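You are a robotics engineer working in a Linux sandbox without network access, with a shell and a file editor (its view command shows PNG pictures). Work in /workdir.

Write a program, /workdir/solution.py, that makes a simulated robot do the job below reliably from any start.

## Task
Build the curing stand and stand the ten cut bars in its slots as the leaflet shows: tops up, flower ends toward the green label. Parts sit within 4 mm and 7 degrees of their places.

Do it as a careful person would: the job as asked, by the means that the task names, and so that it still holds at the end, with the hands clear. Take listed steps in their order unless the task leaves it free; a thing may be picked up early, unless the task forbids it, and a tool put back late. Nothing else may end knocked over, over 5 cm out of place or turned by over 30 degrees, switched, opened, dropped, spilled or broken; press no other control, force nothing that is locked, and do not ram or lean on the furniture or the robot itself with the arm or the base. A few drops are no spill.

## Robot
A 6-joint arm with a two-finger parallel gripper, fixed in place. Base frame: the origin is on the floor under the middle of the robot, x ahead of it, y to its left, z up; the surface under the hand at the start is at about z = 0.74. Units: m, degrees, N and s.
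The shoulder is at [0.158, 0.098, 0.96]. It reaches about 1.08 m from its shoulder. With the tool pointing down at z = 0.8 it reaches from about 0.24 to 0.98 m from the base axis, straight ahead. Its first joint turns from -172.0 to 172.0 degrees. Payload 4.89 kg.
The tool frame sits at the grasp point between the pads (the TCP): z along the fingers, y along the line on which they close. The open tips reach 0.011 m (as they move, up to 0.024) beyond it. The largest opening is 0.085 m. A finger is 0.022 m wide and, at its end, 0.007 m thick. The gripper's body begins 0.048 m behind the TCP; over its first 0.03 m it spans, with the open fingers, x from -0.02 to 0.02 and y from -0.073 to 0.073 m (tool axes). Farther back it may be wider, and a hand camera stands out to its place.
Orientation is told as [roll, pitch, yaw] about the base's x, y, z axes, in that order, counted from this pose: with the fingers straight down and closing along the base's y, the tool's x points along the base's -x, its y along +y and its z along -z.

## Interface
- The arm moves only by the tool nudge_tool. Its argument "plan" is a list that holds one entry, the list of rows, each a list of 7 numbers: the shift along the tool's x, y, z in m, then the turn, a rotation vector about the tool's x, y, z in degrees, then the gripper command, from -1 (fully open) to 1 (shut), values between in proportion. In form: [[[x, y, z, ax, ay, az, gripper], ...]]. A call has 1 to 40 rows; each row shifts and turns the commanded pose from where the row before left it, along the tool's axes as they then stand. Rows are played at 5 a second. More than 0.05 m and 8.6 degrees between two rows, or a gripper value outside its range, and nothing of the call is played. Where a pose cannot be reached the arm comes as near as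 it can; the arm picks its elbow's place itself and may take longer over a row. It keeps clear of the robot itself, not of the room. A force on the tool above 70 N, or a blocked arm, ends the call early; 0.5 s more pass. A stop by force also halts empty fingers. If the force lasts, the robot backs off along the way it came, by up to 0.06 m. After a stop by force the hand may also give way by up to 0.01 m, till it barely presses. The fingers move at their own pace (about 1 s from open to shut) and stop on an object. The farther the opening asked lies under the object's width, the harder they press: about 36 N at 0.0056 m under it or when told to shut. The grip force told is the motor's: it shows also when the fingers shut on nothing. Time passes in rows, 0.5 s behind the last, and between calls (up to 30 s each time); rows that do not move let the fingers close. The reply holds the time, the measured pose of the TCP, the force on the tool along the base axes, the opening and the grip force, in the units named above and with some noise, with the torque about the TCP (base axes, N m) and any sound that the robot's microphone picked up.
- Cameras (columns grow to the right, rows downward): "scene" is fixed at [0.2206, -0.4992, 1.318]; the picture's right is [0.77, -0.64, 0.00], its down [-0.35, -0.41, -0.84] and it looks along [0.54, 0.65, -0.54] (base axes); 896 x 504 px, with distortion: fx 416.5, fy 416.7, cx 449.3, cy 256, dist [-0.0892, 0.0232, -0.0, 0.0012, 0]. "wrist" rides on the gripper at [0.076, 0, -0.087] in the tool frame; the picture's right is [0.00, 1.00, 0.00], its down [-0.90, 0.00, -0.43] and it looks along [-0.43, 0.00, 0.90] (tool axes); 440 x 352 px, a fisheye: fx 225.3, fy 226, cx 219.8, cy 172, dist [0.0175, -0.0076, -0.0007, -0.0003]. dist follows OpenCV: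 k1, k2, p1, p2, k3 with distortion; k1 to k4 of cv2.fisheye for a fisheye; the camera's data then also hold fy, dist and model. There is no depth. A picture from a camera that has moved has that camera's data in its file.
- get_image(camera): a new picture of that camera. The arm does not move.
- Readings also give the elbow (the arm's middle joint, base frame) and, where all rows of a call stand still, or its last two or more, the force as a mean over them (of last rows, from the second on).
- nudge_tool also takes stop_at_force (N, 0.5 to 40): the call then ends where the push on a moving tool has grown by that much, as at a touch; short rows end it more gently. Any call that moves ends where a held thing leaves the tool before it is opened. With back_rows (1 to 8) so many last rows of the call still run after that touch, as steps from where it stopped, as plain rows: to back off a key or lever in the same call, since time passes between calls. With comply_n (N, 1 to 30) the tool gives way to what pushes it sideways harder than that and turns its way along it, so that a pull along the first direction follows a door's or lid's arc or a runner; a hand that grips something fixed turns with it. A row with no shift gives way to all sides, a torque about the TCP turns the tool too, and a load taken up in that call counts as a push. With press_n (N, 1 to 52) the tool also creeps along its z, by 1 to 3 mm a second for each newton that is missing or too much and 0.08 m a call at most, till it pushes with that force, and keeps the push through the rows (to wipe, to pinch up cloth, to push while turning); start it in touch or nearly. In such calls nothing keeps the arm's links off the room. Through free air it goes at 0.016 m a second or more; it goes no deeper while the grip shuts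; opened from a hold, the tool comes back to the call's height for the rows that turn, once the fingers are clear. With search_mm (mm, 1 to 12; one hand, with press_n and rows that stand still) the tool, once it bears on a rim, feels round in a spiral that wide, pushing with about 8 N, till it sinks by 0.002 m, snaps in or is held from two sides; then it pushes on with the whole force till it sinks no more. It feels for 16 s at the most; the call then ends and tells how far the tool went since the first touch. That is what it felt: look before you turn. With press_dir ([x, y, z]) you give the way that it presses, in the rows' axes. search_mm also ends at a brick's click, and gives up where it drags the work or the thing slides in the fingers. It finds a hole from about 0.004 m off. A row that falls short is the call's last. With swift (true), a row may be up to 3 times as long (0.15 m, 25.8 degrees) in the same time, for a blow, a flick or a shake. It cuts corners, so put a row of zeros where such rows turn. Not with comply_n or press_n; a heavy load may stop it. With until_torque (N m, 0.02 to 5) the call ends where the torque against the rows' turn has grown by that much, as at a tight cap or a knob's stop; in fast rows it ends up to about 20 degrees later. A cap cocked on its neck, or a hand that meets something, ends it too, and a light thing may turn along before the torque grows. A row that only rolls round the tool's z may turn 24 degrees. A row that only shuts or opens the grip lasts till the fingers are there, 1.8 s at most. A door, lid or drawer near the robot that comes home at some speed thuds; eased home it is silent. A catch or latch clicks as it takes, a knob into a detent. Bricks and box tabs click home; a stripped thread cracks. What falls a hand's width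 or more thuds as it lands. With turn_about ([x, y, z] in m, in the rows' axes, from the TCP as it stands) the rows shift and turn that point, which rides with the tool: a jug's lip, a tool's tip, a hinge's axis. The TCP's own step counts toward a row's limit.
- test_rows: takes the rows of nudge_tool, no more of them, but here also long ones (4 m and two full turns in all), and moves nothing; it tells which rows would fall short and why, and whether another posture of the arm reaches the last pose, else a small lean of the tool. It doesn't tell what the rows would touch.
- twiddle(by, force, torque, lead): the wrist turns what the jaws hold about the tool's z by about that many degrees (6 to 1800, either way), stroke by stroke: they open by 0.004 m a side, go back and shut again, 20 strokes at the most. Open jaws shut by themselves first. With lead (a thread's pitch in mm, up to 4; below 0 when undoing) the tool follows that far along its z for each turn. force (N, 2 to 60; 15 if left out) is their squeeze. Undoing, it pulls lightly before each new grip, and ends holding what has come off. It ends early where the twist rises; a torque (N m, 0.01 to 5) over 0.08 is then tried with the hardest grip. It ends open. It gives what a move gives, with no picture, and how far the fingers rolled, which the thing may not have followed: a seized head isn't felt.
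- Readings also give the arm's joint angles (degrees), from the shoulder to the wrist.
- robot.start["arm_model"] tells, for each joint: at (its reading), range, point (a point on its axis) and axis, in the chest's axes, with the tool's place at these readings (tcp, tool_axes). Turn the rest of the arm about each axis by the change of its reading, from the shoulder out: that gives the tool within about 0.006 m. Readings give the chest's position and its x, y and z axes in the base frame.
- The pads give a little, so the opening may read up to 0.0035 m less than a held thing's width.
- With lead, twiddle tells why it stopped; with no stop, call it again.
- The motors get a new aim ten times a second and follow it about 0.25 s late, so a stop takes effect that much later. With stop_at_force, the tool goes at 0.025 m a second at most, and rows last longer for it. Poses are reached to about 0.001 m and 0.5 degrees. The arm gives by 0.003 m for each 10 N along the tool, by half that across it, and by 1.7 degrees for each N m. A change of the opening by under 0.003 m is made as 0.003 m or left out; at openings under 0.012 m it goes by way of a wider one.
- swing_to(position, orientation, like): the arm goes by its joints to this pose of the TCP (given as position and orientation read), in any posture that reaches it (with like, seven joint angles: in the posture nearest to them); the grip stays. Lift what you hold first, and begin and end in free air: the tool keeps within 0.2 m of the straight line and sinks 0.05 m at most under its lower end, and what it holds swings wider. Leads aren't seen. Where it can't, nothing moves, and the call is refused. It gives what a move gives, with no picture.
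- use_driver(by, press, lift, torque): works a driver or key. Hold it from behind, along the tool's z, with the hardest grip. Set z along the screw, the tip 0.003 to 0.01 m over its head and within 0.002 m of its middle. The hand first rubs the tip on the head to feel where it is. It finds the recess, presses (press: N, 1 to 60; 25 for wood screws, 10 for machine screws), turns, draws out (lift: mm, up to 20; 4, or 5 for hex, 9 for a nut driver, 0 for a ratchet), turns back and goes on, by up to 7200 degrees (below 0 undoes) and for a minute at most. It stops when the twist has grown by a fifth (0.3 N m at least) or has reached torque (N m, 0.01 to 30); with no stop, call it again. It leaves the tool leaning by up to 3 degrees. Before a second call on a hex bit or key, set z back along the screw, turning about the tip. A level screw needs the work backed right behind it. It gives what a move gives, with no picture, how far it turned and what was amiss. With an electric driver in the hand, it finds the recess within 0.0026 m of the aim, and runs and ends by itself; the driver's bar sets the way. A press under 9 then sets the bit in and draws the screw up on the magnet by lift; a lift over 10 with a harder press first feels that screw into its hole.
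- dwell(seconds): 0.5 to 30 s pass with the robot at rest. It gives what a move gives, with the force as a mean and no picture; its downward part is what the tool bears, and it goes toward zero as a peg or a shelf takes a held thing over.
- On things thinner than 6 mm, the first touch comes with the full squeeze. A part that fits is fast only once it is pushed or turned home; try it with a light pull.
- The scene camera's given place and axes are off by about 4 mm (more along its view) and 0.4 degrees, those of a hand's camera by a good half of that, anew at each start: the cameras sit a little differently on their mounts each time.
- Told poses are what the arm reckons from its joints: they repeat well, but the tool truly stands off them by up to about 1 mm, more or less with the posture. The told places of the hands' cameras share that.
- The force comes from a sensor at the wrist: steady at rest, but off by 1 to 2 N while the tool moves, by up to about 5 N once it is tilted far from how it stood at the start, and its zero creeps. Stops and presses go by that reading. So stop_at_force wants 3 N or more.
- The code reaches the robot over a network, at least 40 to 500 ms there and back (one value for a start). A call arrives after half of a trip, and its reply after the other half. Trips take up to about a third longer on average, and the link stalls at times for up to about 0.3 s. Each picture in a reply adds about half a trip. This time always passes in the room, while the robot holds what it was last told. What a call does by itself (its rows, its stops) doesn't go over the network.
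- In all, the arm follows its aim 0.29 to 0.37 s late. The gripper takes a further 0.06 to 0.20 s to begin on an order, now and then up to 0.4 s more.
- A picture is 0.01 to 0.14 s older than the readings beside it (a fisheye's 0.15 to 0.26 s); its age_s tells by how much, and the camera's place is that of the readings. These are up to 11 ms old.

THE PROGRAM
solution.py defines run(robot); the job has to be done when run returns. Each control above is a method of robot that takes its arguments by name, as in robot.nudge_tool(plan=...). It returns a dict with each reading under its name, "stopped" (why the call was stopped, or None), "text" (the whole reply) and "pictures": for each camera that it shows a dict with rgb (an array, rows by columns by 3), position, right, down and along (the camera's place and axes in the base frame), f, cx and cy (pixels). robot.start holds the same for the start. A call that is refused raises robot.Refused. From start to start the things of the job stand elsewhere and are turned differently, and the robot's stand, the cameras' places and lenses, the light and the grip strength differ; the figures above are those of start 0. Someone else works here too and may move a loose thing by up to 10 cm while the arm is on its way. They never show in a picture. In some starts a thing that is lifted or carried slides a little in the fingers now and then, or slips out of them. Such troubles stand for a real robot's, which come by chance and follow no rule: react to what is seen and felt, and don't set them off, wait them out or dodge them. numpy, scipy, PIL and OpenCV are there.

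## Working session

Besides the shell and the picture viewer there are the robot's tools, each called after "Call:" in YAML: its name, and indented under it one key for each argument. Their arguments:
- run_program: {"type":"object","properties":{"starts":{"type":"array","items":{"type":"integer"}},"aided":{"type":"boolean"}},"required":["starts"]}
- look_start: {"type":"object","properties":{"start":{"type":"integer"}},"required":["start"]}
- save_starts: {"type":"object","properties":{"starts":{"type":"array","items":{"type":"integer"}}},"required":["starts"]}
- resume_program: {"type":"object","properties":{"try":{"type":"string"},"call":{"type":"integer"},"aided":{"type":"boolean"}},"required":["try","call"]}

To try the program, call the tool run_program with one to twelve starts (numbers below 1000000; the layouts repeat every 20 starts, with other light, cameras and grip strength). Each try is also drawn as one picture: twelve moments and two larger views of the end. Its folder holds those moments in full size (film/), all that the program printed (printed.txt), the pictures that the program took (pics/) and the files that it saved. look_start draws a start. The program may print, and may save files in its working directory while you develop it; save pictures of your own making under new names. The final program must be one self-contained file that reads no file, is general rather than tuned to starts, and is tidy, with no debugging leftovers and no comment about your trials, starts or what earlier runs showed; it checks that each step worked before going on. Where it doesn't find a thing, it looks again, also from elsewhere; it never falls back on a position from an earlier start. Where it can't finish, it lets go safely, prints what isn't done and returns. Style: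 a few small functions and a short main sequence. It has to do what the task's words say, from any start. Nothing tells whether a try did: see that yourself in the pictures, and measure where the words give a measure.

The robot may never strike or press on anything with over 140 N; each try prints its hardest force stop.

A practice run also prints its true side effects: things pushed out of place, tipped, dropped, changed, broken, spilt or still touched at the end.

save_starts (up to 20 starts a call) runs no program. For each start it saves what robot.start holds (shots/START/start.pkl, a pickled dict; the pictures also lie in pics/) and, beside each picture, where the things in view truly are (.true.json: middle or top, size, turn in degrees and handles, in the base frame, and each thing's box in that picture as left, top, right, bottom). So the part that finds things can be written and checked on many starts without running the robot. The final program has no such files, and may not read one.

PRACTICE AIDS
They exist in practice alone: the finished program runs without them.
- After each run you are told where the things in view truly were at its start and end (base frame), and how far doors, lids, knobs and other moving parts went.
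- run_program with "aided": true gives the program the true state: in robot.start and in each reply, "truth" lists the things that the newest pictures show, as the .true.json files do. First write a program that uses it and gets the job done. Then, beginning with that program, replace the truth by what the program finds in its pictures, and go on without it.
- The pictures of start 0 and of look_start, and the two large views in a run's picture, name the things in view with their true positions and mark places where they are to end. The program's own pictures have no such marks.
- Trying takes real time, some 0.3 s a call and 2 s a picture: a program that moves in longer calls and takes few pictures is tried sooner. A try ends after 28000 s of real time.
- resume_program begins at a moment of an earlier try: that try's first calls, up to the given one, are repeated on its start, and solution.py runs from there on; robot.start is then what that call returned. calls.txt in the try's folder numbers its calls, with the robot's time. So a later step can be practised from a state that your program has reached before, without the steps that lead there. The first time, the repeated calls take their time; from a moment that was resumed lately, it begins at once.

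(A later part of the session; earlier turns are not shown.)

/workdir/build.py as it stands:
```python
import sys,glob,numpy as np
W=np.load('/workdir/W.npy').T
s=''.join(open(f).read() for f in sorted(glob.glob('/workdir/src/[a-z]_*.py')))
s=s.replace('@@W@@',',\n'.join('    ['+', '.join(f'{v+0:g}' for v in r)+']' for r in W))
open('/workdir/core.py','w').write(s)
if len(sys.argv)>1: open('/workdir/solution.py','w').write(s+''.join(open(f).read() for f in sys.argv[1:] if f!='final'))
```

Call:
run_program:
  starts: [1000,1001,1002,1003,1004]

```text
start 1000: the program ran to its end; ended at 660 s after 300 calls; force stops 0; side effects: none; picture: runs/022_start1000/film.png
truly, at the start (base frame, m): curing stand base middle [0.815, -0.024, 0.756], turned -101.0 degrees; upper deck middle [0.628, -0.041, 0.753], turned -85.0 degrees; cut soap bar middle [0.689, 0.379, 0.788], turned -88.0 degrees; cut soap bar middle [0.691, 0.329, 0.788], turned -88.0 degrees; cut soap bar middle [0.693, 0.279, 0.788], turned -88.0 degrees; cut soap bar middle [0.694, 0.229, 0.788], turned -88.0 degrees; cut soap bar middle [0.696, 0.179, 0.788], turned -88.0 degrees; stand post middle [0.799, 0.323, 0.815], turned -88.0 degrees; stand post middle [0.802, 0.243, 0.815], turned -88.0 degrees; cut soap bar middle [0.687, -0.245, 0.788], turned -90.0 degrees; cut soap bar middle [0.687, -0.295, 0.788], turned -90.0 degrees; cut soap bar middle [0.687, -0.345, 0.788], turned -90.0 degrees; cut soap bar middle [0.687, -0.395, 0.788], turned -90.0 degrees; cut soap bar middle [0.687, -0.445, 0.788], turned -90.0 degrees; stand post middle [0.795, -0.305, 0.815], turned -90.0 degrees; stand post middle [0.795, -0.385, 0.815], turned -90.0 degrees
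truly, at the end (base frame, m): curing stand base middle [0.815, -0.024, 0.756], turned -101.0 degrees; upper deck middle [0.815, -0.025, 0.871], turned -101.0 degrees; cut soap bar middle [0.832, 0.063, 0.908], turned -101.0 degrees; cut soap bar middle [0.824, 0.018, 0.908], turned -101.0 degrees; cut soap bar middle [0.806, -0.07, 0.908], turned -101.0 degrees; cut soap bar middle [0.797, -0.114, 0.908], turned -101.0 degrees; cut soap bar middle [0.797, -0.113, 0.796], turned -102.0 degrees; stand post middle [0.799, 0.11, 0.808], turned -50.0 degrees; stand post middle [0.881, 0.093, 0.808], turned -65.0 degrees; cut soap bar middle [0.831, 0.064, 0.796], turned -102.0 degrees; cut soap bar middle [0.823, 0.02, 0.796], turned -102.0 degrees; cut soap bar middle [0.814, -0.025, 0.796], turned -102.0 degrees; cut soap bar middle [0.805, -0.069, 0.796], turned -101.0 degrees; cut soap bar middle [0.814, -0.026, 0.908], turned -101.0 degrees; stand post middle [0.83, -0.158, 0.808], turned -120.0 degrees; stand post middle [0.748, -0.141, 0.808], turned -18.0 degrees
The stand is built and holds all ten bars.

start 1001: the program ran to its end; ended at 568 s after 276 calls; force stops 0; side effects: none; picture: runs/022_start1001/film.png
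truly, at the start (base frame, m): curing stand base middle [0.684, -0.043, 0.756], turned -91.0 degrees; upper deck middle [0.536, -0.037, 0.753], turned -91.0 degrees; cut soap bar middle [0.592, 0.375, 0.788], turned -97.0 degrees; cut soap bar middle [0.586, 0.325, 0.788], turned -97.0 degrees; cut soap bar middle [0.58, 0.276, 0.788], turned -97.0 degrees; cut soap bar middle [0.574, 0.226, 0.788], turned -97.0 degrees; cut soap bar middle [0.567, 0.177, 0.788], turned -97.0 degrees; stand post middle [0.692, 0.302, 0.815], turned -97.0 degrees; stand post middle [0.682, 0.223, 0.815], turned -97.0 degrees; cut soap bar middle [0.604, -0.242, 0.788], turned -97.0 degrees; cut soap bar middle [0.598, -0.292, 0.788], turned -97.0 degrees; cut soap bar middle [0.593, -0.341, 0.788], turned -97.0 degrees; cut soap bar middle [0.587, -0.391, 0.788], turned -97.0 degrees; cut soap bar middle [0.581, -0.441, 0.788], turned -97.0 degrees; stand post middle [0.705, -0.314, 0.815], turned -97.0 degrees; stand post middle [0.696, -0.393, 0.815], turned -97.0 degrees
truly, at the end (base frame, m): curing stand base middle [0.685, -0.041, 0.756], turned -91.0 degrees; upper deck middle [0.684, -0.04, 0.871], turned -91.0 degrees; cut soap bar middle [0.686, 0.051, 0.908], turned -91.0 degrees; cut soap bar middle [0.684, 0.005, 0.908], turned -90.0 degrees; cut soap bar middle [0.684, -0.039, 0.908], turned -91.0 degrees; cut soap bar middle [0.682, -0.085, 0.908], turned -91.0 degrees; cut soap bar middle [0.682, -0.13, 0.908], turned -91.0 degrees; stand post middle [0.645, 0.087, 0.808], turned -154.0 degrees; stand post middle [0.729, 0.086, 0.808], turned -63.0 degrees; cut soap bar middle [0.685, 0.049, 0.796], turned -91.0 degrees; cut soap bar middle [0.686, 0.005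, 0.796], turned -91.0 degrees; cut soap bar middle [0.685, -0.041, 0.796], turned -91.0 degrees; cut soap bar middle [0.684, -0.086, 0.796], turned -91.0 degrees; cut soap bar middle [0.682, -0.131, 0.796], turned -91.0 degrees; stand post middle [0.725, -0.17, 0.808], turned -102.0 degrees; stand post middle [0.641, -0.169, 0.808], turned -120.0 degrees
Looking again: stopped in row 5: the held thing left the tool; the commanded pose is now the measured one
The stand is built and holds all ten bars.

start 1002: the program ran to its end; ended at 534 s after 252 calls; force stops 0; side effects: none; picture: runs/022_start1002/film.png
truly, at the start (base frame, m): curing stand base middle [0.669, 0.068, 0.756], turned -91.0 degrees; upper deck middle [0.519, 0.058, 0.753], turned -85.0 degrees; cut soap bar middle [0.616, 0.474, 0.788], turned -89.0 degrees; cut soap bar middle [0.616, 0.424, 0.788], turned -89.0 degrees; cut soap bar middle [0.617, 0.374, 0.788], turned -89.0 degrees; cut soap bar middle [0.617, 0.324, 0.788], turned -89.0 degrees; cut soap bar middle [0.618, 0.274, 0.788], turned -89.0 degrees; stand post middle [0.724, 0.416, 0.815], turned -89.0 degrees; stand post middle [0.725, 0.336, 0.815], turned -89.0 degrees; cut soap bar middle [0.589, -0.139, 0.788], turned -90.0 degrees; cut soap bar middle [0.59, -0.189, 0.788], turned -90.0 degrees; cut soap bar middle [0.59, -0.239, 0.788], turned -90.0 degrees; cut soap bar middle [0.59, -0.289, 0.788], turned -90.0 degrees; cut soap bar middle [0.59, -0.339, 0.788], turned -90.0 degrees; stand post middle [0.698, -0.198, 0.815], turned -90.0 degrees; stand post middle [0.698, -0.278, 0.815], turned -90.0 degrees
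truly, at the end (base frame, m): curing stand base middle [0.669, 0.064, 0.756], turned -91.0 degrees; upper deck middle [0.669, 0.063, 0.871], turned -91.0 degrees; cut soap bar middle [0.672, 0.152, 0.908], turned -91.0 degrees; cut soap bar middle [0.669, 0.107, 0.908], turned -91.0 degrees; cut soap bar middle [0.67, 0.062, 0.908], turned -91.0 degrees; cut soap bar middle [0.669, 0.017, 0.908], turned -91.0 degrees; cut soap bar middle [0.668, -0.028, 0.908], turned -91.0 degrees; stand post middle [0.63, 0.192, 0.808], turned -157.0 degrees; stand post middle [0.714, 0.191, 0.808], turned -59.0 degrees; cut soap bar middle [0.671, 0.153, 0.796], turned -91.0 degrees; cut soap bar middle [0.67, 0.108, 0.796], turned -91.0 degrees; cut soap bar middle [0.668, 0.063, 0.796], turned -91.0 degrees; cut soap bar middle [0.668, 0.018, 0.796], turned -91.0 degrees; cut soap bar middle [0.667, -0.027, 0.796], turned -91.0 degrees; stand post middle [0.71, -0.065, 0.808], turned -107.0 degrees; stand post middle [0.626, -0.064, 0.808], turned -139.0 degrees
The stand is built and holds all ten bars.

start 1003: the program ran to its end; ended at 595 s after 258 calls; force stops 0; side effects: none; picture: runs/022_start1003/film.png
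truly, at the start (base frame, m): curing stand base middle [0.653, 0.023, 0.756], turned -96.0 degrees; upper deck middle [0.485, 0.009, 0.753], turned -89.0 degrees; cut soap bar middle [0.529, 0.421, 0.788], turned -85.0 degrees; cut soap bar middle [0.533, 0.372, 0.788], turned -85.0 degrees; cut soap bar middle [0.537, 0.322, 0.788], turned -85.0 degrees; cut soap bar middle [0.542, 0.272, 0.788], turned -85.0 degrees; cut soap bar middle [0.546, 0.222, 0.788], turned -85.0 degrees; stand post middle [0.642, 0.371, 0.815], turned -85.0 degrees; stand post middle [0.649, 0.291, 0.815], turned -85.0 degrees; cut soap bar middle [0.556, -0.191, 0.788], turned -99.0 degrees; cut soap bar middle [0.548, -0.241, 0.788], turned -99.0 degrees; cut soap bar middle [0.541, -0.29, 0.788], turned -99.0 degrees; cut soap bar middle [0.533, -0.34, 0.788], turned -99.0 degrees; cut soap bar middle [0.525, -0.389, 0.788], turned -99.0 degrees; stand post middle [0.654, -0.268, 0.815], turned -99.0 degrees; stand post middle [0.641, -0.347, 0.815], turned -99.0 degrees
truly, at the end (base frame, m): curing stand base middle [0.653, 0.026, 0.756], turned -95.0 degrees; upper deck middle [0.653, 0.027, 0.871], turned -95.0 degrees; cut soap bar middle [0.657, 0.073, 0.908], turned -95.0 degrees; cut soap bar middle [0.652, 0.027, 0.908], turned -95.0 degrees; cut soap bar middle [0.648, -0.018, 0.908], turned -95.0 degrees; cut soap bar middle [0.644, -0.062, 0.908], turned -95.0 degrees; cut soap bar middle [0.644, -0.063, 0.796], turned -95.0 degrees; stand post middle [0.624, 0.157, 0.808], turned -47.0 degrees; stand post middle [0.707, 0.149, 0.808], turned -54.0 degrees; cut soap bar middle [0.662, 0.116, 0.796], turned -95.0 degrees; cut soap bar middle [0.657, 0.071, 0.796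], turned -95.0 degrees; cut soap bar middle [0.654, 0.026, 0.796], turned -95.0 degrees; cut soap bar middle [0.649, -0.018, 0.796], turned -95.0 degrees; cut soap bar middle [0.66, 0.117, 0.908], turned -95.0 degrees; stand post middle [0.683, -0.105, 0.808], turned -111.0 degrees; stand post middle [0.6, -0.098, 0.808], turned -125.0 degrees
The stand is built and holds all ten bars.

start 1004: the program ran to its end; ended at 722 s after 326 calls; force stops 0; side effects: none; picture: runs/022_start1004/film.png
truly, at the start (base frame, m): curing stand base middle [0.79, 0.112, 0.756], turned -94.0 degrees; upper deck middle [0.628, 0.109, 0.753], turned -90.0 degrees; cut soap bar middle [0.674, 0.524, 0.788], turned -77.0 degrees; cut soap bar middle [0.685, 0.475, 0.788], turned -77.0 degrees; cut soap bar middle [0.696, 0.426, 0.788], turned -77.0 degrees; cut soap bar middle [0.708, 0.378, 0.788], turned -77.0 degrees; cut soap bar middle [0.719, 0.329, 0.788], turned -77.0 degrees; stand post middle [0.793, 0.489, 0.815], turned -77.0 degrees; stand post middle [0.811, 0.411, 0.815], turned -77.0 degrees; cut soap bar middle [0.709, -0.097, 0.788], turned -92.0 degrees; cut soap bar middle [0.707, -0.147, 0.788], turned -92.0 degrees; cut soap bar middle [0.705, -0.197, 0.788], turned -92.0 degrees; cut soap bar middle [0.703, -0.246, 0.788], turned -92.0 degrees; cut soap bar middle [0.701, -0.296, 0.788], turned -92.0 degrees; stand post middle [0.814, -0.161, 0.815], turned -92.0 degrees; stand post middle [0.811, -0.241, 0.815], turned -92.0 degrees
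truly, at the end (base frame, m): curing stand base middle [0.791, 0.113, 0.756], turned -94.0 degrees; upper deck middle [0.791, 0.112, 0.871], turned -94.0 degrees; cut soap bar middle [0.799, 0.202, 0.908], turned -94.0 degrees; cut soap bar middle [0.795, 0.157, 0.908], turned -94.0 degrees; cut soap bar middle [0.793, 0.112, 0.908], turned -94.0 degrees; cut soap bar middle [0.789, 0.068, 0.908], turned -94.0 degrees; cut soap bar middle [0.786, 0.022, 0.908], turned -94.0 degrees; stand post middle [0.758, 0.243, 0.808], turned -47.0 degrees; stand post middle [0.841, 0.238, 0.808], turned -51.0 degrees; cut soap bar middle [0.797, 0.202, 0.796], turned -94.0 degrees; cut soap bar middle [0.793, 0.158, 0.796], turned -94.0 degrees; cut soap bar middle [0.792, 0.112, 0.796], turned -94.0 degrees; cut soap bar middle [0.788, 0.067, 0.796], turned -94.0 degrees; cut soap bar middle [0.784, 0.022, 0.796], turned -94.0 degrees; stand post middle [0.824, -0.018, 0.808], turned -111.0 degrees; stand post middle [0.74, -0.013, 0.808], turned -127.0 degrees
The stand is built and holds all ten bars.
```

View /workdir/runs/022_start1001/film.png

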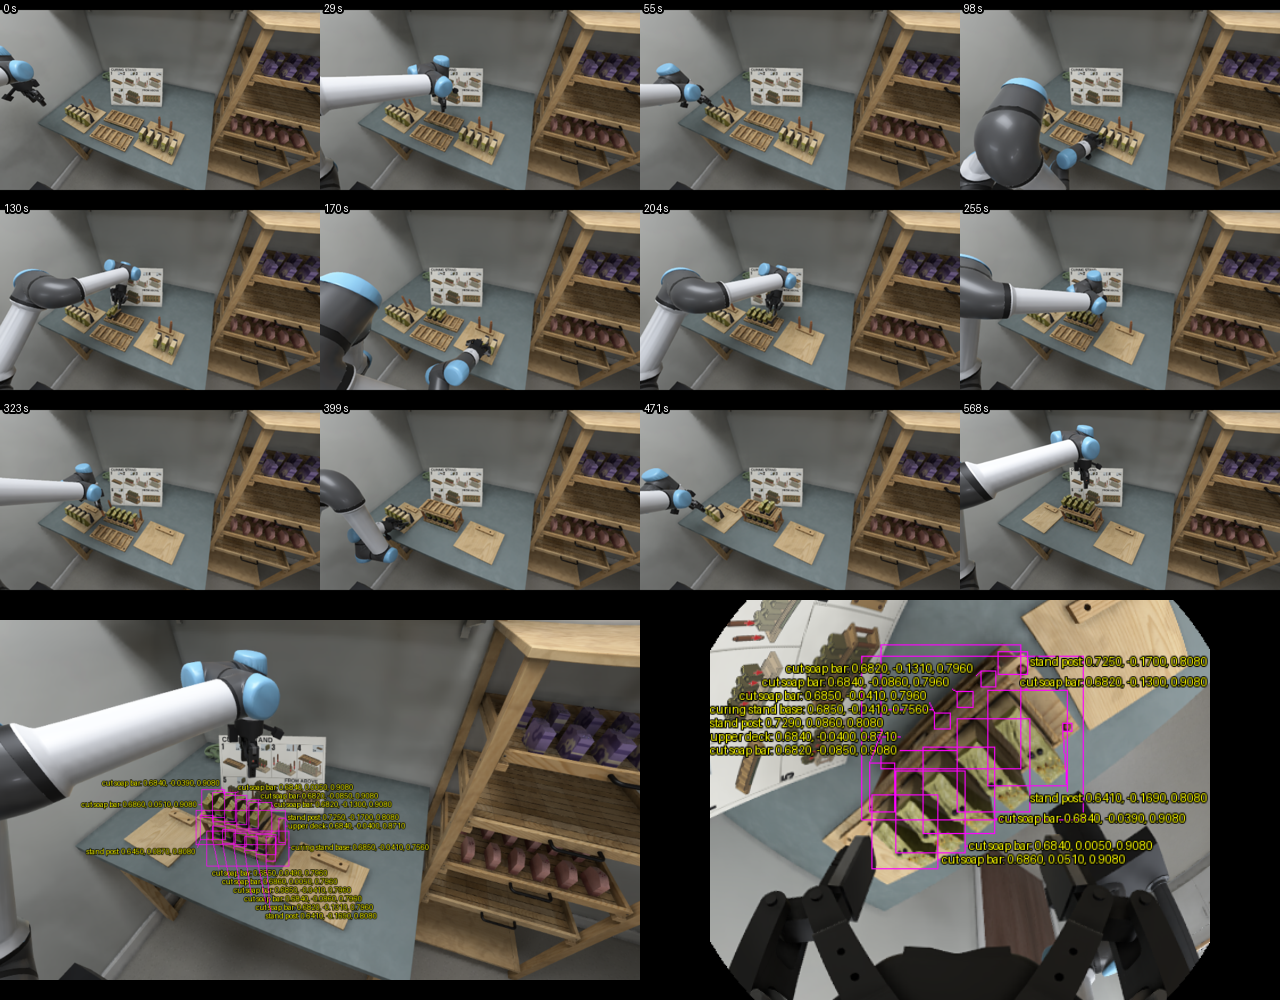

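```bash
cd /workdir; ls runs/022_start1001 runs/022_start1001/film; ls runs/022_start1001/pics | tail -8; cat runs/022_start1001/printed.txt | cut -c1-300
```

```text
runs/022_start1001:
calls.txt
film
film.png
pics
printed.txt
solution.py

runs/022_start1001/film:
00_0s.png
01_29s.png
02_55s.png
03_98s.png
04_130s.png
05_170s.png
06_204s.png
07_255s.png
08_323s.png
09_399s.png
10_471s.png
11_568s.png
310_wrist.json
310_wrist.png
312_wrist.json
312_wrist.png
314_wrist.json
314_wrist.png
316_wrist.json
316_wrist.png
Looking again: stopped in row 5: the held thing left the tool; the commanded pose is now the measured one
The stand is built and holds all ten bars.
```

Call:
run_program:
  starts: [1005,1006,1007,1008,1009,1010,1011,1012]

```text
start 1005: the program ran to its end; ended at 606 s after 282 calls; force stops 0; side effects: none; picture: runs/023_start1005/film.png
truly, at the start (base frame, m): curing stand base middle [0.633, 0.048, 0.756], turned -94.0 degrees; upper deck middle [0.489, 0.054, 0.753], turned -90.0 degrees; cut soap bar middle [0.509, 0.464, 0.788], turned -78.0 degrees; cut soap bar middle [0.519, 0.415, 0.788], turned -78.0 degrees; cut soap bar middle [0.53, 0.366, 0.788], turned -78.0 degrees; cut soap bar middle [0.54, 0.317, 0.788], turned -78.0 degrees; cut soap bar middle [0.55, 0.268, 0.788], turned -78.0 degrees; stand post middle [0.627, 0.427, 0.815], turned -78.0 degrees; stand post middle [0.644, 0.349, 0.815], turned -78.0 degrees; cut soap bar middle [0.536, -0.15, 0.788], turned -87.0 degrees; cut soap bar middle [0.538, -0.2, 0.788], turned -87.0 degrees; cut soap bar middle [0.541, -0.25, 0.788], turned -87.0 degrees; cut soap bar middle [0.543, -0.3, 0.788], turned -87.0 degrees; cut soap bar middle [0.546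, -0.35, 0.788], turned -87.0 degrees; stand post middle [0.647, -0.205, 0.815], turned -87.0 degrees; stand post middle [0.651, -0.285, 0.815], turned -87.0 degrees
truly, at the end (base frame, m): curing stand base middle [0.633, 0.048, 0.756], turned -94.0 degrees; upper deck middle [0.633, 0.048, 0.871], turned -94.0 degrees; cut soap bar middle [0.638, 0.138, 0.908], turned -94.0 degrees; cut soap bar middle [0.635, 0.093, 0.908], turned -93.0 degrees; cut soap bar middle [0.631, 0.048, 0.908], turned -94.0 degrees; cut soap bar middle [0.629, 0.003, 0.908], turned -94.0 degrees; cut soap bar middle [0.626, -0.042, 0.908], turned -94.0 degrees; stand post middle [0.599, 0.178, 0.808], turned -47.0 degrees; stand post middle [0.683, 0.173, 0.808], turned -74.0 degrees; cut soap bar middle [0.637, 0.138, 0.796], turned -94.0 degrees; cut soap bar middle [0.635, 0.093, 0.796], turned -94.0 degrees; cut soap bar middle [0.632, 0.048, 0.796], turned -94.0 degrees; cut soap bar middle [0.628, 0.003, 0.796], turned -94.0 degrees; cut soap bar middle [0.626, -0.041, 0.796], turned -94.0 degrees; stand post middle [0.666, -0.083, 0.808], turned -111.0 degrees; stand post middle [0.582, -0.077, 0.808], turned -117.0 degrees
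Looking again: stopped in row 5: the held thing left the tool; the commanded pose is now the measured one
The stand is built and holds all ten bars.

start 1006: the program ran to its end; ended at 657 s after 322 calls; force stops 0; side effects: none; picture: runs/023_start1006/film.png
truly, at the start (base frame, m): curing stand base middle [0.662, 0.123, 0.756], turned -84.0 degrees; upper deck middle [0.506, 0.118, 0.753], turned -89.0 degrees; cut soap bar middle [0.574, 0.528, 0.788], turned -96.0 degrees; cut soap bar middle [0.568, 0.478, 0.788], turned -96.0 degrees; cut soap bar middle [0.563, 0.428, 0.788], turned -96.0 degrees; cut soap bar middle [0.558, 0.378, 0.788], turned -96.0 degrees; cut soap bar middle [0.553, 0.329, 0.788], turned -96.0 degrees; stand post middle [0.675, 0.457, 0.815], turned -96.0 degrees; stand post middle [0.667, 0.377, 0.815], turned -96.0 degrees; cut soap bar middle [0.579, -0.098, 0.788], turned -105.0 degrees; cut soap bar middle [0.566, -0.146, 0.788], turned -105.0 degrees; cut soap bar middle [0.553, -0.194, 0.788], turned -105.0 degrees; cut soap bar middle [0.54, -0.243, 0.788], turned -105.0 degrees; cut soap bar middle [0.528, -0.291, 0.788], turned -105.0 degrees; stand post middle [0.668, -0.183, 0.815], turned -105.0 degrees; stand post middle [0.648, -0.261, 0.815], turned -105.0 degrees
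truly, at the end (base frame, m): curing stand base middle [0.663, 0.121, 0.756], turned -84.0 degrees; upper deck middle [0.663, 0.121, 0.871], turned -84.0 degrees; cut soap bar middle [0.654, 0.209, 0.908], turned -84.0 degrees; cut soap bar middle [0.66, 0.166, 0.908], turned -84.0 degrees; cut soap bar middle [0.663, 0.12, 0.908], turned -84.0 degrees; cut soap bar middle [0.668, 0.076, 0.908], turned -84.0 degrees; cut soap bar middle [0.672, 0.032, 0.908], turned -84.0 degrees; stand post middle [0.608, 0.244, 0.808], turned -163.0 degrees; stand post middle [0.692, 0.253, 0.808], turned -50.0 degrees; cut soap bar middle [0.653, 0.21, 0.796], turned -84.0 degrees; cut soap bar middle [0.659, 0.166, 0.796], turned -85.0 degrees; cut soap bar middle [0.663, 0.121, 0.796], turned -84.0 degrees; cut soap bar middle [0.667, 0.076, 0.796], turned -84.0 degrees; cut soap bar middle [0.672, 0.031, 0.796], turned -84.0 degrees; stand post middle [0.717, -0.002, 0.808], turned -115.0 degrees; stand post middle [0.634, -0.011, 0.808], turned -119.0 degrees
Looking again: the bar does not go down
The stand is built and holds all ten bars.

start 1007: the program ran to its end; ended at 545 s after 260 calls; force stops 0; side effects: none; picture: runs/023_start1007/film.png
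truly, at the start (base frame, m): curing stand base middle [0.678, -0.045, 0.756], turned -91.0 degrees; upper deck middle [0.524, -0.038, 0.753], turned -90.0 degrees; cut soap bar middle [0.601, 0.379, 0.788], turned -101.0 degrees; cut soap bar middle [0.591, 0.33, 0.788], turned -101.0 degrees; cut soap bar middle [0.582, 0.28, 0.788], turned -101.0 degrees; cut soap bar middle [0.572, 0.231, 0.788], turned -101.0 degrees; cut soap bar middle [0.563, 0.182, 0.788], turned -101.0 degrees; stand post middle [0.695, 0.299, 0.815], turned -101.0 degrees; stand post middle [0.68, 0.221, 0.815], turned -101.0 degrees; cut soap bar middle [0.627, -0.246, 0.788], turned -95.0 degrees; cut soap bar middle [0.623, -0.296, 0.788], turned -95.0 degrees; cut soap bar middle [0.618, -0.346, 0.788], turned -95.0 degrees; cut soap bar middle [0.613, -0.395, 0.788], turned -95.0 degrees; cut soap bar middle [0.608, -0.445, 0.788], turned -95.0 degrees; stand post middle [0.729, -0.316, 0.815], turned -95.0 degrees; stand post middle [0.722, -0.396, 0.815], turned -95.0 degrees
truly, at the end (base frame, m): curing stand base middle [0.677, -0.045, 0.756], turned -91.0 degrees; upper deck middle [0.676, -0.045, 0.871], turned -91.0 degrees; cut soap bar middle [0.676, 0.045, 0.908], turned -91.0 degrees; cut soap bar middle [0.675, 0.0, 0.908], turned -91.0 degrees; cut soap bar middle [0.675, -0.045, 0.908], turned -90.0 degrees; cut soap bar middle [0.674, -0.091, 0.908], turned -90.0 degrees; cut soap bar middle [0.674, -0.135, 0.908], turned -90.0 degrees; stand post middle [0.636, 0.083, 0.808], turned -158.0 degrees; stand post middle [0.72, 0.083, 0.808], turned -69.0 degrees; cut soap bar middle [0.677, 0.045, 0.796], turned -91.0 degrees; cut soap bar middle [0.678, 0.0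, 0.796], turned -91.0 degrees; cut soap bar middle [0.676, -0.044, 0.796], turned -90.0 degrees; cut soap bar middle [0.675, -0.089, 0.796], turned -91.0 degrees; cut soap bar middle [0.675, -0.134, 0.796], turned -91.0 degrees; stand post middle [0.717, -0.174, 0.808], turned -111.0 degrees; stand post middle [0.633, -0.173, 0.808], turned -118.0 degrees
The stand is built and holds all ten bars.

start 1008: the program ran to its end; ended at 874 s after 404 calls; force stops 0; side effects: none; picture: runs/023_start1008/film.png
truly, at the start (base frame, m): curing stand base middle [0.632, 0.026, 0.756], turned -90.0 degrees; upper deck middle [0.478, 0.025, 0.753], turned -90.0 degrees; cut soap bar middle [0.54, 0.449, 0.788], turned -96.0 degrees; cut soap bar middle [0.534, 0.399, 0.788], turned -96.0 degrees; cut soap bar middle [0.529, 0.349, 0.788], turned -96.0 degrees; cut soap bar middle [0.523, 0.3, 0.788], turned -96.0 degrees; cut soap bar middle [0.517, 0.25, 0.788], turned -96.0 degrees; stand post middle [0.64, 0.377, 0.815], turned -96.0 degrees; stand post middle [0.632, 0.297, 0.815], turned -96.0 degrees; cut soap bar middle [0.581, -0.191, 0.788], turned -100.0 degrees; cut soap bar middle [0.572, -0.24, 0.788], turned -100.0 degrees; cut soap bar middle [0.563, -0.289, 0.788], turned -100.0 degrees; cut soap bar middle [0.554, -0.338, 0.788], turned -100.0 degrees; cut soap bar middle [0.545, -0.388, 0.788], turned -100.0 degrees; stand post middle [0.676, -0.269, 0.815], turned -100.0 degrees; stand post middle [0.662, -0.348, 0.815], turned -100.0 degrees
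truly, at the end (base frame, m): curing stand base middle [0.63, 0.032, 0.756], turned -90.0 degrees; upper deck middle [0.478, 0.025, 0.753], turned -90.0 degrees; cut soap bar middle [0.523, 0.3, 0.788], turned -96.0 degrees; cut soap bar middle [0.517, 0.25, 0.788], turned -96.0 degrees; cut soap bar middle [0.632, 0.123, 0.796], turned -90.0 degrees; cut soap bar middle [0.631, 0.077, 0.796], turned -91.0 degrees; cut soap bar middle [0.631, 0.033, 0.796], turned -91.0 degrees; cut soap bar middle [0.63, -0.012, 0.796], turned -90.0 degrees; cut soap bar middle [0.628, -0.058, 0.796], turned -90.0 degrees; stand post middle [0.671, -0.096, 0.808], turned -95.0 degrees; stand post middle [0.588, -0.096, 0.808], turned -116.0 degrees; rose soap bar middle [0.858, -0.748, 0.759], turned -90.0 degrees; rose soap bar middle [0.997, -0.748, 0.76], turned 86.0 degrees; rose soap bar middle [0.857, -0.832, 0.76], turned 92.0 degrees; bar board middle [0.595, -0.295, 0.752], turned -100.0 degrees; rose soap bar middle [0.999, -0.827, 0.76], turned -83.0 degrees
Looking again: the bar does not go down
Looking again: stopped in row 11: the held thing left the tool; the commanded pose is now the measured one
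Looking again: no post can be taken
Looking again: no post can be taken
Looking again: no post can be taken
Looking again: no post can be taken
Looking again: no post can be taken
Looking again: no post can be taken
Not done: posts (1 missing), upper deck (1 missing), upper bars (5 missing)

start 1009: the program ran to its end; ended at 746 s after 311 calls; force stops 0; side effects: none; picture: runs/023_start1009/film.png
truly, at the start (base frame, m): curing stand base middle [0.757, -0.001, 0.756], turned -94.0 degrees; upper deck middle [0.583, 0.021, 0.753], turned -84.0 degrees; cut soap bar middle [0.658, 0.429, 0.788], turned -86.0 degrees; cut soap bar middle [0.662, 0.379, 0.788], turned -86.0 degrees; cut soap bar middle [0.666, 0.329, 0.788], turned -86.0 degrees; cut soap bar middle [0.669, 0.279, 0.788], turned -86.0 degrees; cut soap bar middle [0.673, 0.229, 0.788], turned -86.0 degrees; stand post middle [0.77, 0.377, 0.815], turned -86.0 degrees; stand post middle [0.776, 0.297, 0.815], turned -86.0 degrees; cut soap bar middle [0.637, -0.195, 0.788], turned -90.0 degrees; cut soap bar middle [0.637, -0.245, 0.788], turned -90.0 degrees; cut soap bar middle [0.637, -0.295, 0.788], turned -90.0 degrees; cut soap bar middle [0.637, -0.345, 0.788], turned -90.0 degrees; cut soap bar middle [0.637, -0.395, 0.788], turned -90.0 degrees; stand post middle [0.745, -0.255, 0.815], turned -90.0 degrees; stand post middle [0.745, -0.335, 0.815], turned -90.0 degrees
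truly, at the end (base frame, m): curing stand base middle [0.756, -0.001, 0.756], turned -93.0 degrees; upper deck middle [0.583, 0.021, 0.753], turned -84.0 degrees; cut soap bar middle [0.658, 0.429, 0.788], turned -86.0 degrees; cut soap bar middle [0.662, 0.379, 0.788], turned -86.0 degrees; cut soap bar middle [0.666, 0.329, 0.788], turned -86.0 degrees; cut soap bar middle [0.669, 0.279, 0.788], turned -86.0 degrees; cut soap bar middle [0.673, 0.229, 0.788], turned -86.0 degrees; stand post middle [0.77, 0.377, 0.815], turned -86.0 degrees; stand post middle [0.776, 0.297, 0.815], turned -86.0 degrees; cut soap bar middle [0.762, 0.089, 0.796], turned -94.0 degrees; cut soap bar middle [0.666, -0.205, 0.787], turned -30.0 degrees; cut soap bar middle [0.756, 0.009, 0.798], turned -93.0 degrees; cut soap bar middle [0.753, -0.028, 0.796], turned -94.0 degrees; cut soap bar middle [0.637, -0.395, 0.788], turned -90.0 degrees; stand post middle [0.745, -0.255, 0.815], turned -90.0 degrees; stand post middle [0.745, -0.335, 0.815], turned -90.0 degrees
Looking again: stopped in row 24: the held thing left the tool; the commanded pose is now the measured one
Looking again: the bar is not where it was
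Looking again: the fingers met something on the way to the bar
Looking again: the bar is not where it was
Looking again: the bar is not where it was
Looking again: the fingers met something on the way to the bar
Looking again: the bar is not where it was
Looking again: the fingers met something on the way to the bar
Looking again: the fingers met something on the way to the bar
Looking again: the fingers met something on the way to the bar
Looking again: the fingers met something on the way to the bar
Looking again: the fingers met something on the way to the bar
Not done: lower bars (4 missing), posts (4 missing), upper deck (1 missing), upper bars (5 missing)

start 1010: the program ran to its end; ended at 659 s after 274 calls; force stops 0; side effects: none; picture: runs/023_start1010/film.png
truly, at the start (base frame, m): curing stand base middle [0.636, -0.027, 0.756], turned -91.0 degrees; upper deck middle [0.499, -0.024, 0.753], turned -89.0 degrees; cut soap bar middle [0.557, 0.368, 0.788], turned -88.0 degrees; cut soap bar middle [0.558, 0.318, 0.788], turned -88.0 degrees; cut soap bar middle [0.56, 0.268, 0.788], turned -88.0 degrees; cut soap bar middle [0.562, 0.218, 0.788], turned -88.0 degrees; cut soap bar middle [0.563, 0.168, 0.788], turned -88.0 degrees; stand post middle [0.667, 0.311, 0.815], turned -88.0 degrees; stand post middle [0.669, 0.231, 0.815], turned -88.0 degrees; cut soap bar middle [0.566, -0.238, 0.788], turned -95.0 degrees; cut soap bar middle [0.561, -0.287, 0.788], turned -95.0 degrees; cut soap bar middle [0.557, -0.337, 0.788], turned -95.0 degrees; cut soap bar middle [0.552, -0.387, 0.788], turned -95.0 degrees; cut soap bar middle [0.548, -0.437, 0.788], turned -95.0 degrees; stand post middle [0.668, -0.307,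 0.815], turned -95.0 degrees; stand post middle [0.661, -0.387, 0.815], turned -95.0 degrees
truly, at the end (base frame, m): curing stand base middle [0.636, -0.027, 0.756], turned -91.0 degrees; upper deck middle [0.636, -0.026, 0.871], turned -91.0 degrees; cut soap bar middle [0.636, 0.018, 0.908], turned -91.0 degrees; cut soap bar middle [0.635, -0.026, 0.908], turned -91.0 degrees; cut soap bar middle [0.634, -0.072, 0.908], turned -90.0 degrees; cut soap bar middle [0.634, -0.117, 0.908], turned -91.0 degrees; cut soap bar middle [0.634, -0.116, 0.796], turned -91.0 degrees; stand post middle [0.597, 0.102, 0.808], turned -152.0 degrees; stand post middle [0.681, 0.1, 0.808], turned -52.0 degrees; cut soap bar middle [0.639, 0.063, 0.796], turned -91.0 degrees; cut soap bar middle [0.637, 0.019, 0.796], turned -91.0 degrees; cut soap bar middle [0.637, -0.026, 0.796], turned -91.0 degrees; cut soap bar middle [0.635, -0.072, 0.796], turned -90.0 degrees; cut soap bar middle [0.638, 0.064, 0.908], turned -91.0 degrees; stand post middle [0.676, -0.156, 0.808], turned -100.0 degrees; stand post middle [0.592, -0.154, 0.808], turned -112.0 degrees
Looking again: stopped in row 5: the held thing left the tool; the commanded pose is now the measured one
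The stand is built and holds all ten bars.

start 1011: the program ran to its end; ended at 653 s after 312 calls; force stops 0; side effects: none; picture: runs/023_start1011/film.png
truly, at the start (base frame, m): curing stand base middle [0.83, -0.077, 0.756], turned -93.0 degrees; upper deck middle [0.671, -0.08, 0.753], turned -82.0 degrees; cut soap bar middle [0.757, 0.316, 0.788], turned -92.0 degrees; cut soap bar middle [0.755, 0.266, 0.788], turned -92.0 degrees; cut soap bar middle [0.753, 0.217, 0.788], turned -92.0 degrees; cut soap bar middle [0.752, 0.167, 0.788], turned -92.0 degrees; cut soap bar middle [0.75, 0.117, 0.788], turned -92.0 degrees; stand post middle [0.863, 0.252, 0.815], turned -92.0 degrees; stand post middle [0.86, 0.172, 0.815], turned -92.0 degrees; cut soap bar middle [0.754, -0.29, 0.788], turned -87.0 degrees; cut soap bar middle [0.756, -0.339, 0.788], turned -87.0 degrees; cut soap bar middle [0.759, -0.389, 0.788], turned -87.0 degrees; cut soap bar middle [0.761, -0.439, 0.788], turned -87.0 degrees; cut soap bar middle [0.763, -0.489, 0.788], turned -87.0 degrees; stand post middle [0.865, -0.345, 0.815], turned -87.0 degrees; stand post middle [0.869, -0.424, 0.815], turned -87.0 degrees
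truly, at the end (base frame, m): curing stand base middle [0.83, -0.077, 0.756], turned -93.0 degrees; upper deck middle [0.831, -0.076, 0.871], turned -93.0 degrees; cut soap bar middle [0.835, 0.015, 0.908], turned -93.0 degrees; cut soap bar middle [0.833, -0.03, 0.908], turned -93.0 degrees; cut soap bar middle [0.828, -0.12, 0.908], turned -93.0 degrees; cut soap bar middle [0.825, -0.165, 0.908], turned -93.0 degrees; cut soap bar middle [0.831, -0.076, 0.908], turned -93.0 degrees; stand post middle [0.795, 0.054, 0.808], turned -147.0 degrees; cut soap bar middle [0.835, 0.014, 0.796], turned -93.0 degrees; cut soap bar middle [0.833, -0.032, 0.796], turned -93.0 degrees; cut soap bar middle [0.83, -0.077, 0.796], turned -93.0 degrees; cut soap bar middle [0.828, -0.122, 0.796], turned -93.0 degrees; cut soap bar middle [0.825, -0.166, 0.796], turned -93.0 degrees; stand post middle [0.866, -0.206, 0.808], turned -101.0 degrees; stand post middle [0.782, -0.202, 0.808], turned -113.0 degrees; curing stand leaflet middle [1.119, -0.087, 0.873], turned -98.0 degrees
The stand is built and holds all ten bars.

start 1012: the program ran to its end; ended at 604 s after 254 calls; force stops 0; side effects: none; picture: runs/023_start1012/film.png
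truly, at the start (base frame, m): curing stand base middle [0.704, 0.058, 0.756], turned -86.0 degrees; upper deck middle [0.528, 0.07, 0.753], turned -92.0 degrees; cut soap bar middle [0.625, 0.471, 0.788], turned -96.0 degrees; cut soap bar middle [0.62, 0.422, 0.788], turned -96.0 degrees; cut soap bar middle [0.615, 0.372, 0.788], turned -96.0 degrees; cut soap bar middle [0.609, 0.322, 0.788], turned -96.0 degrees; cut soap bar middle [0.604, 0.273, 0.788], turned -96.0 degrees; stand post middle [0.726, 0.4, 0.815], turned -96.0 degrees; stand post middle [0.718, 0.321, 0.815], turned -96.0 degrees; cut soap bar middle [0.593, -0.139, 0.788], turned -92.0 degrees; cut soap bar middle [0.592, -0.189, 0.788], turned -92.0 degrees; cut soap bar middle [0.59, -0.239, 0.788], turned -92.0 degrees; cut soap bar middle [0.588, -0.289, 0.788], turned -92.0 degrees; cut soap bar middle [0.586, -0.339, 0.788], turned -92.0 degrees; stand post middle [0.699, -0.203, 0.815], turned -92.0 degrees; stand post middle [0.696, -0.283, 0.815], turned -92.0 degrees
truly, at the end (base frame, m): curing stand base middle [0.705, 0.058, 0.756], turned -86.0 degrees; upper deck middle [0.705, 0.058, 0.871], turned -86.0 degrees; cut soap bar middle [0.699, 0.147, 0.908], turned -86.0 degrees; cut soap bar middle [0.702, 0.102, 0.908], turned -86.0 degrees; cut soap bar middle [0.706, 0.058, 0.908], turned -86.0 degrees; cut soap bar middle [0.707, 0.012, 0.908], turned -86.0 degrees; cut soap bar middle [0.711, -0.033, 0.908], turned -86.0 degrees; stand post middle [0.654, 0.183, 0.808], turned -159.0 degrees; stand post middle [0.738, 0.188, 0.808], turned -60.0 degrees; cut soap bar middle [0.7, 0.148, 0.796], turned -86.0 degrees; cut soap bar middle [0.703, 0.103, 0.796], turned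 -87.0 degrees; cut soap bar middle [0.704, 0.058, 0.796], turned -86.0 degrees; cut soap bar middle [0.706, 0.012, 0.796], turned -86.0 degrees; cut soap bar middle [0.712, -0.032, 0.796], turned -86.0 degrees; stand post middle [0.755, -0.067, 0.808], turned -105.0 degrees; stand post middle [0.671, -0.072, 0.808], turned -123.0 degrees
The stand is built and holds all ten bars.
```

View /workdir/runs/023_start1008/film.png

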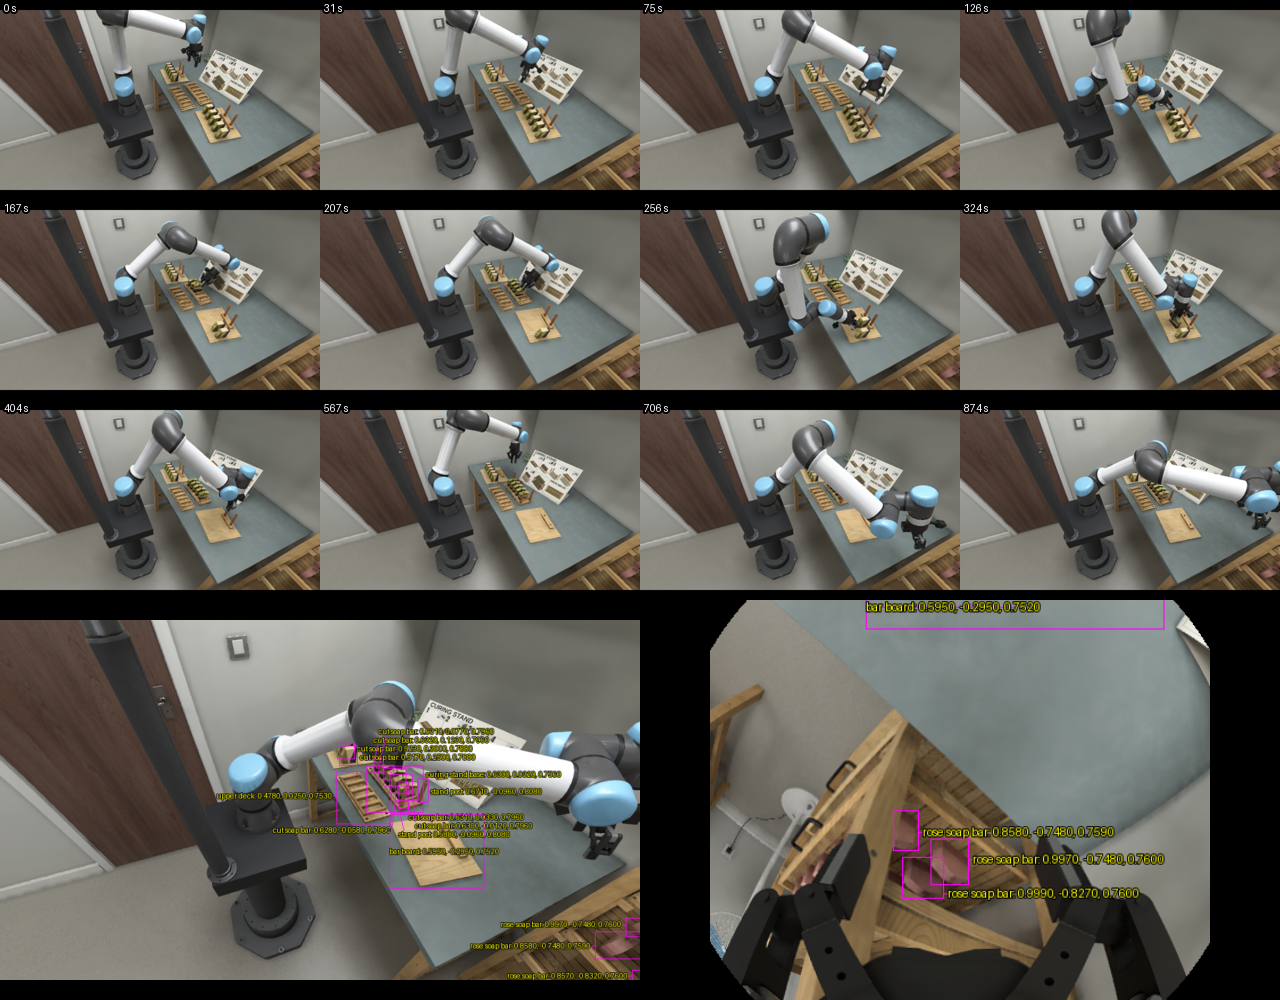

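View /workdir/runs/023_start1009/film.png

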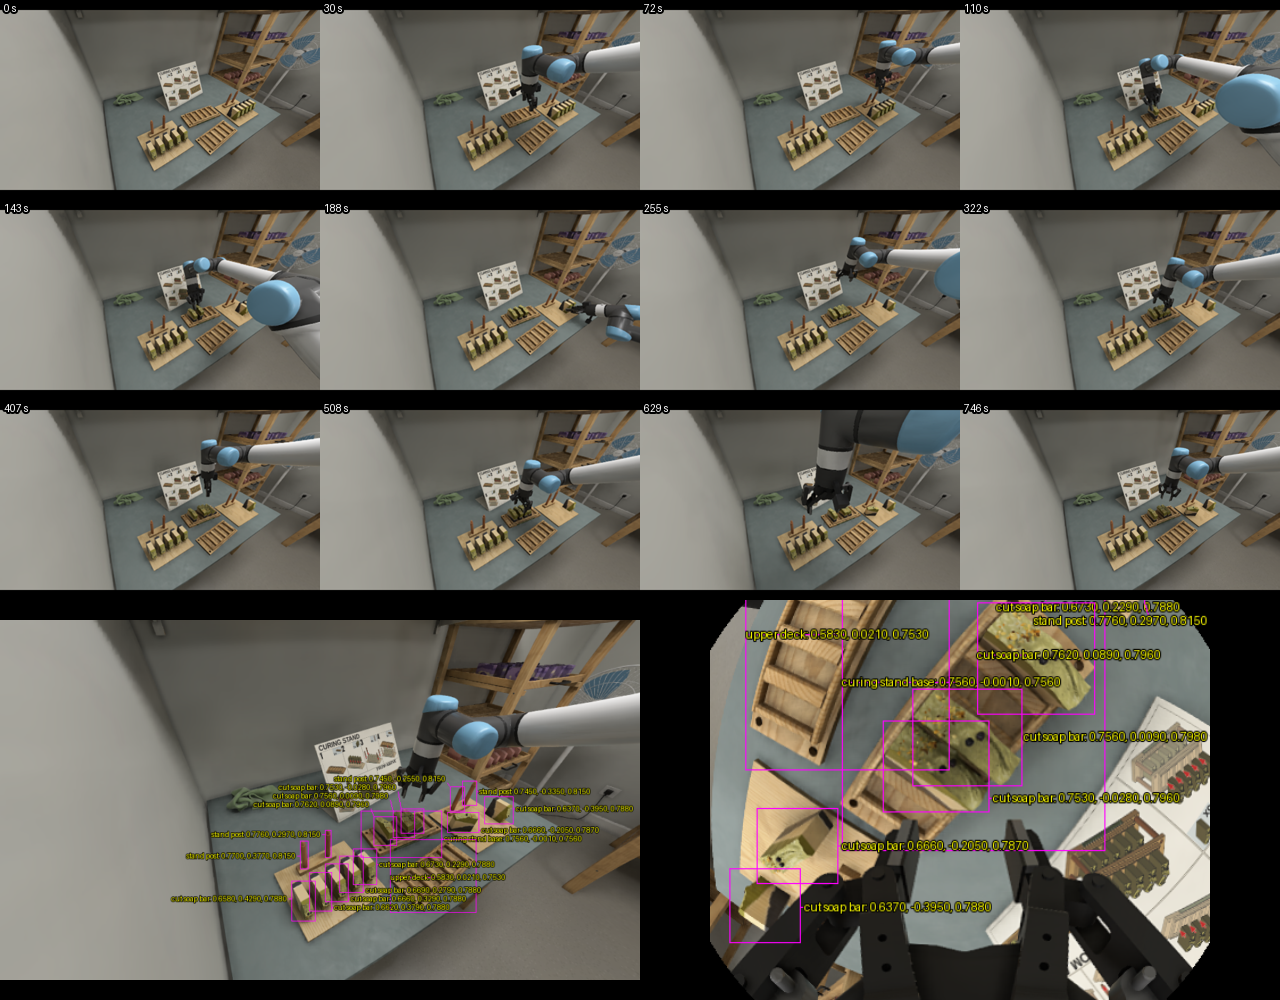

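```bash
cd /workdir && cp solution.py final_v1.py && python3 build.py tail.py; cat rv.py
```

```text
import sys,pickle,glob; sys.path.insert(0,'/workdir')
from core import *
import data
KINDS=[BASE, DECK, LEAFLET] + [BOARD] * 2 + [POST] * 4 + [BAR] * 10
def loadrun(d):
    d=glob.glob('/workdir/runs/'+d+'*')[0] if not d.startswith('/') else d
    S=pickle.load(open(d+'/views.pkl','rb')); L=Lens(S[0]['pic']); L.mount=S[-1]['mount']; L.tint=S[-1]['tint']
    return {s['n']:s for s in S},L
def mk(s,L):
    v=View(L,s['pic'],s['hand'],min(s['width'],WIDEST)); return v,[Thing(k,p) for k,p in zip(KINDS,s['poses'])]
def tr(s,name,p):
    T=[u for u in s['truth'] if name in u['name']]
    return min(T,key=lambda u:np.linalg.norm(np.subtract(u['centre'],p))) if T else None
if __name__=='__main__':
    S,L=loadrun(sys.argv[1]); ims=[]
    for a in sys.argv[2:]:
        n=min(S,key=lambda k:abs(k-int(a.rstrip('r')))); v,T=mk(S[n],L); im=data.overlay(v,[] if a.endswith('r') else T); cv2.putText(im,str(n),(10,40),0,1.2,(255,255,0),2); ims.append(im)
    data.sheet('rv',ims,min(len(ims),2 if len(ims)<5 else 3),1 if len(ims)==1 else .75 if len(ims)<5 else .55)
```

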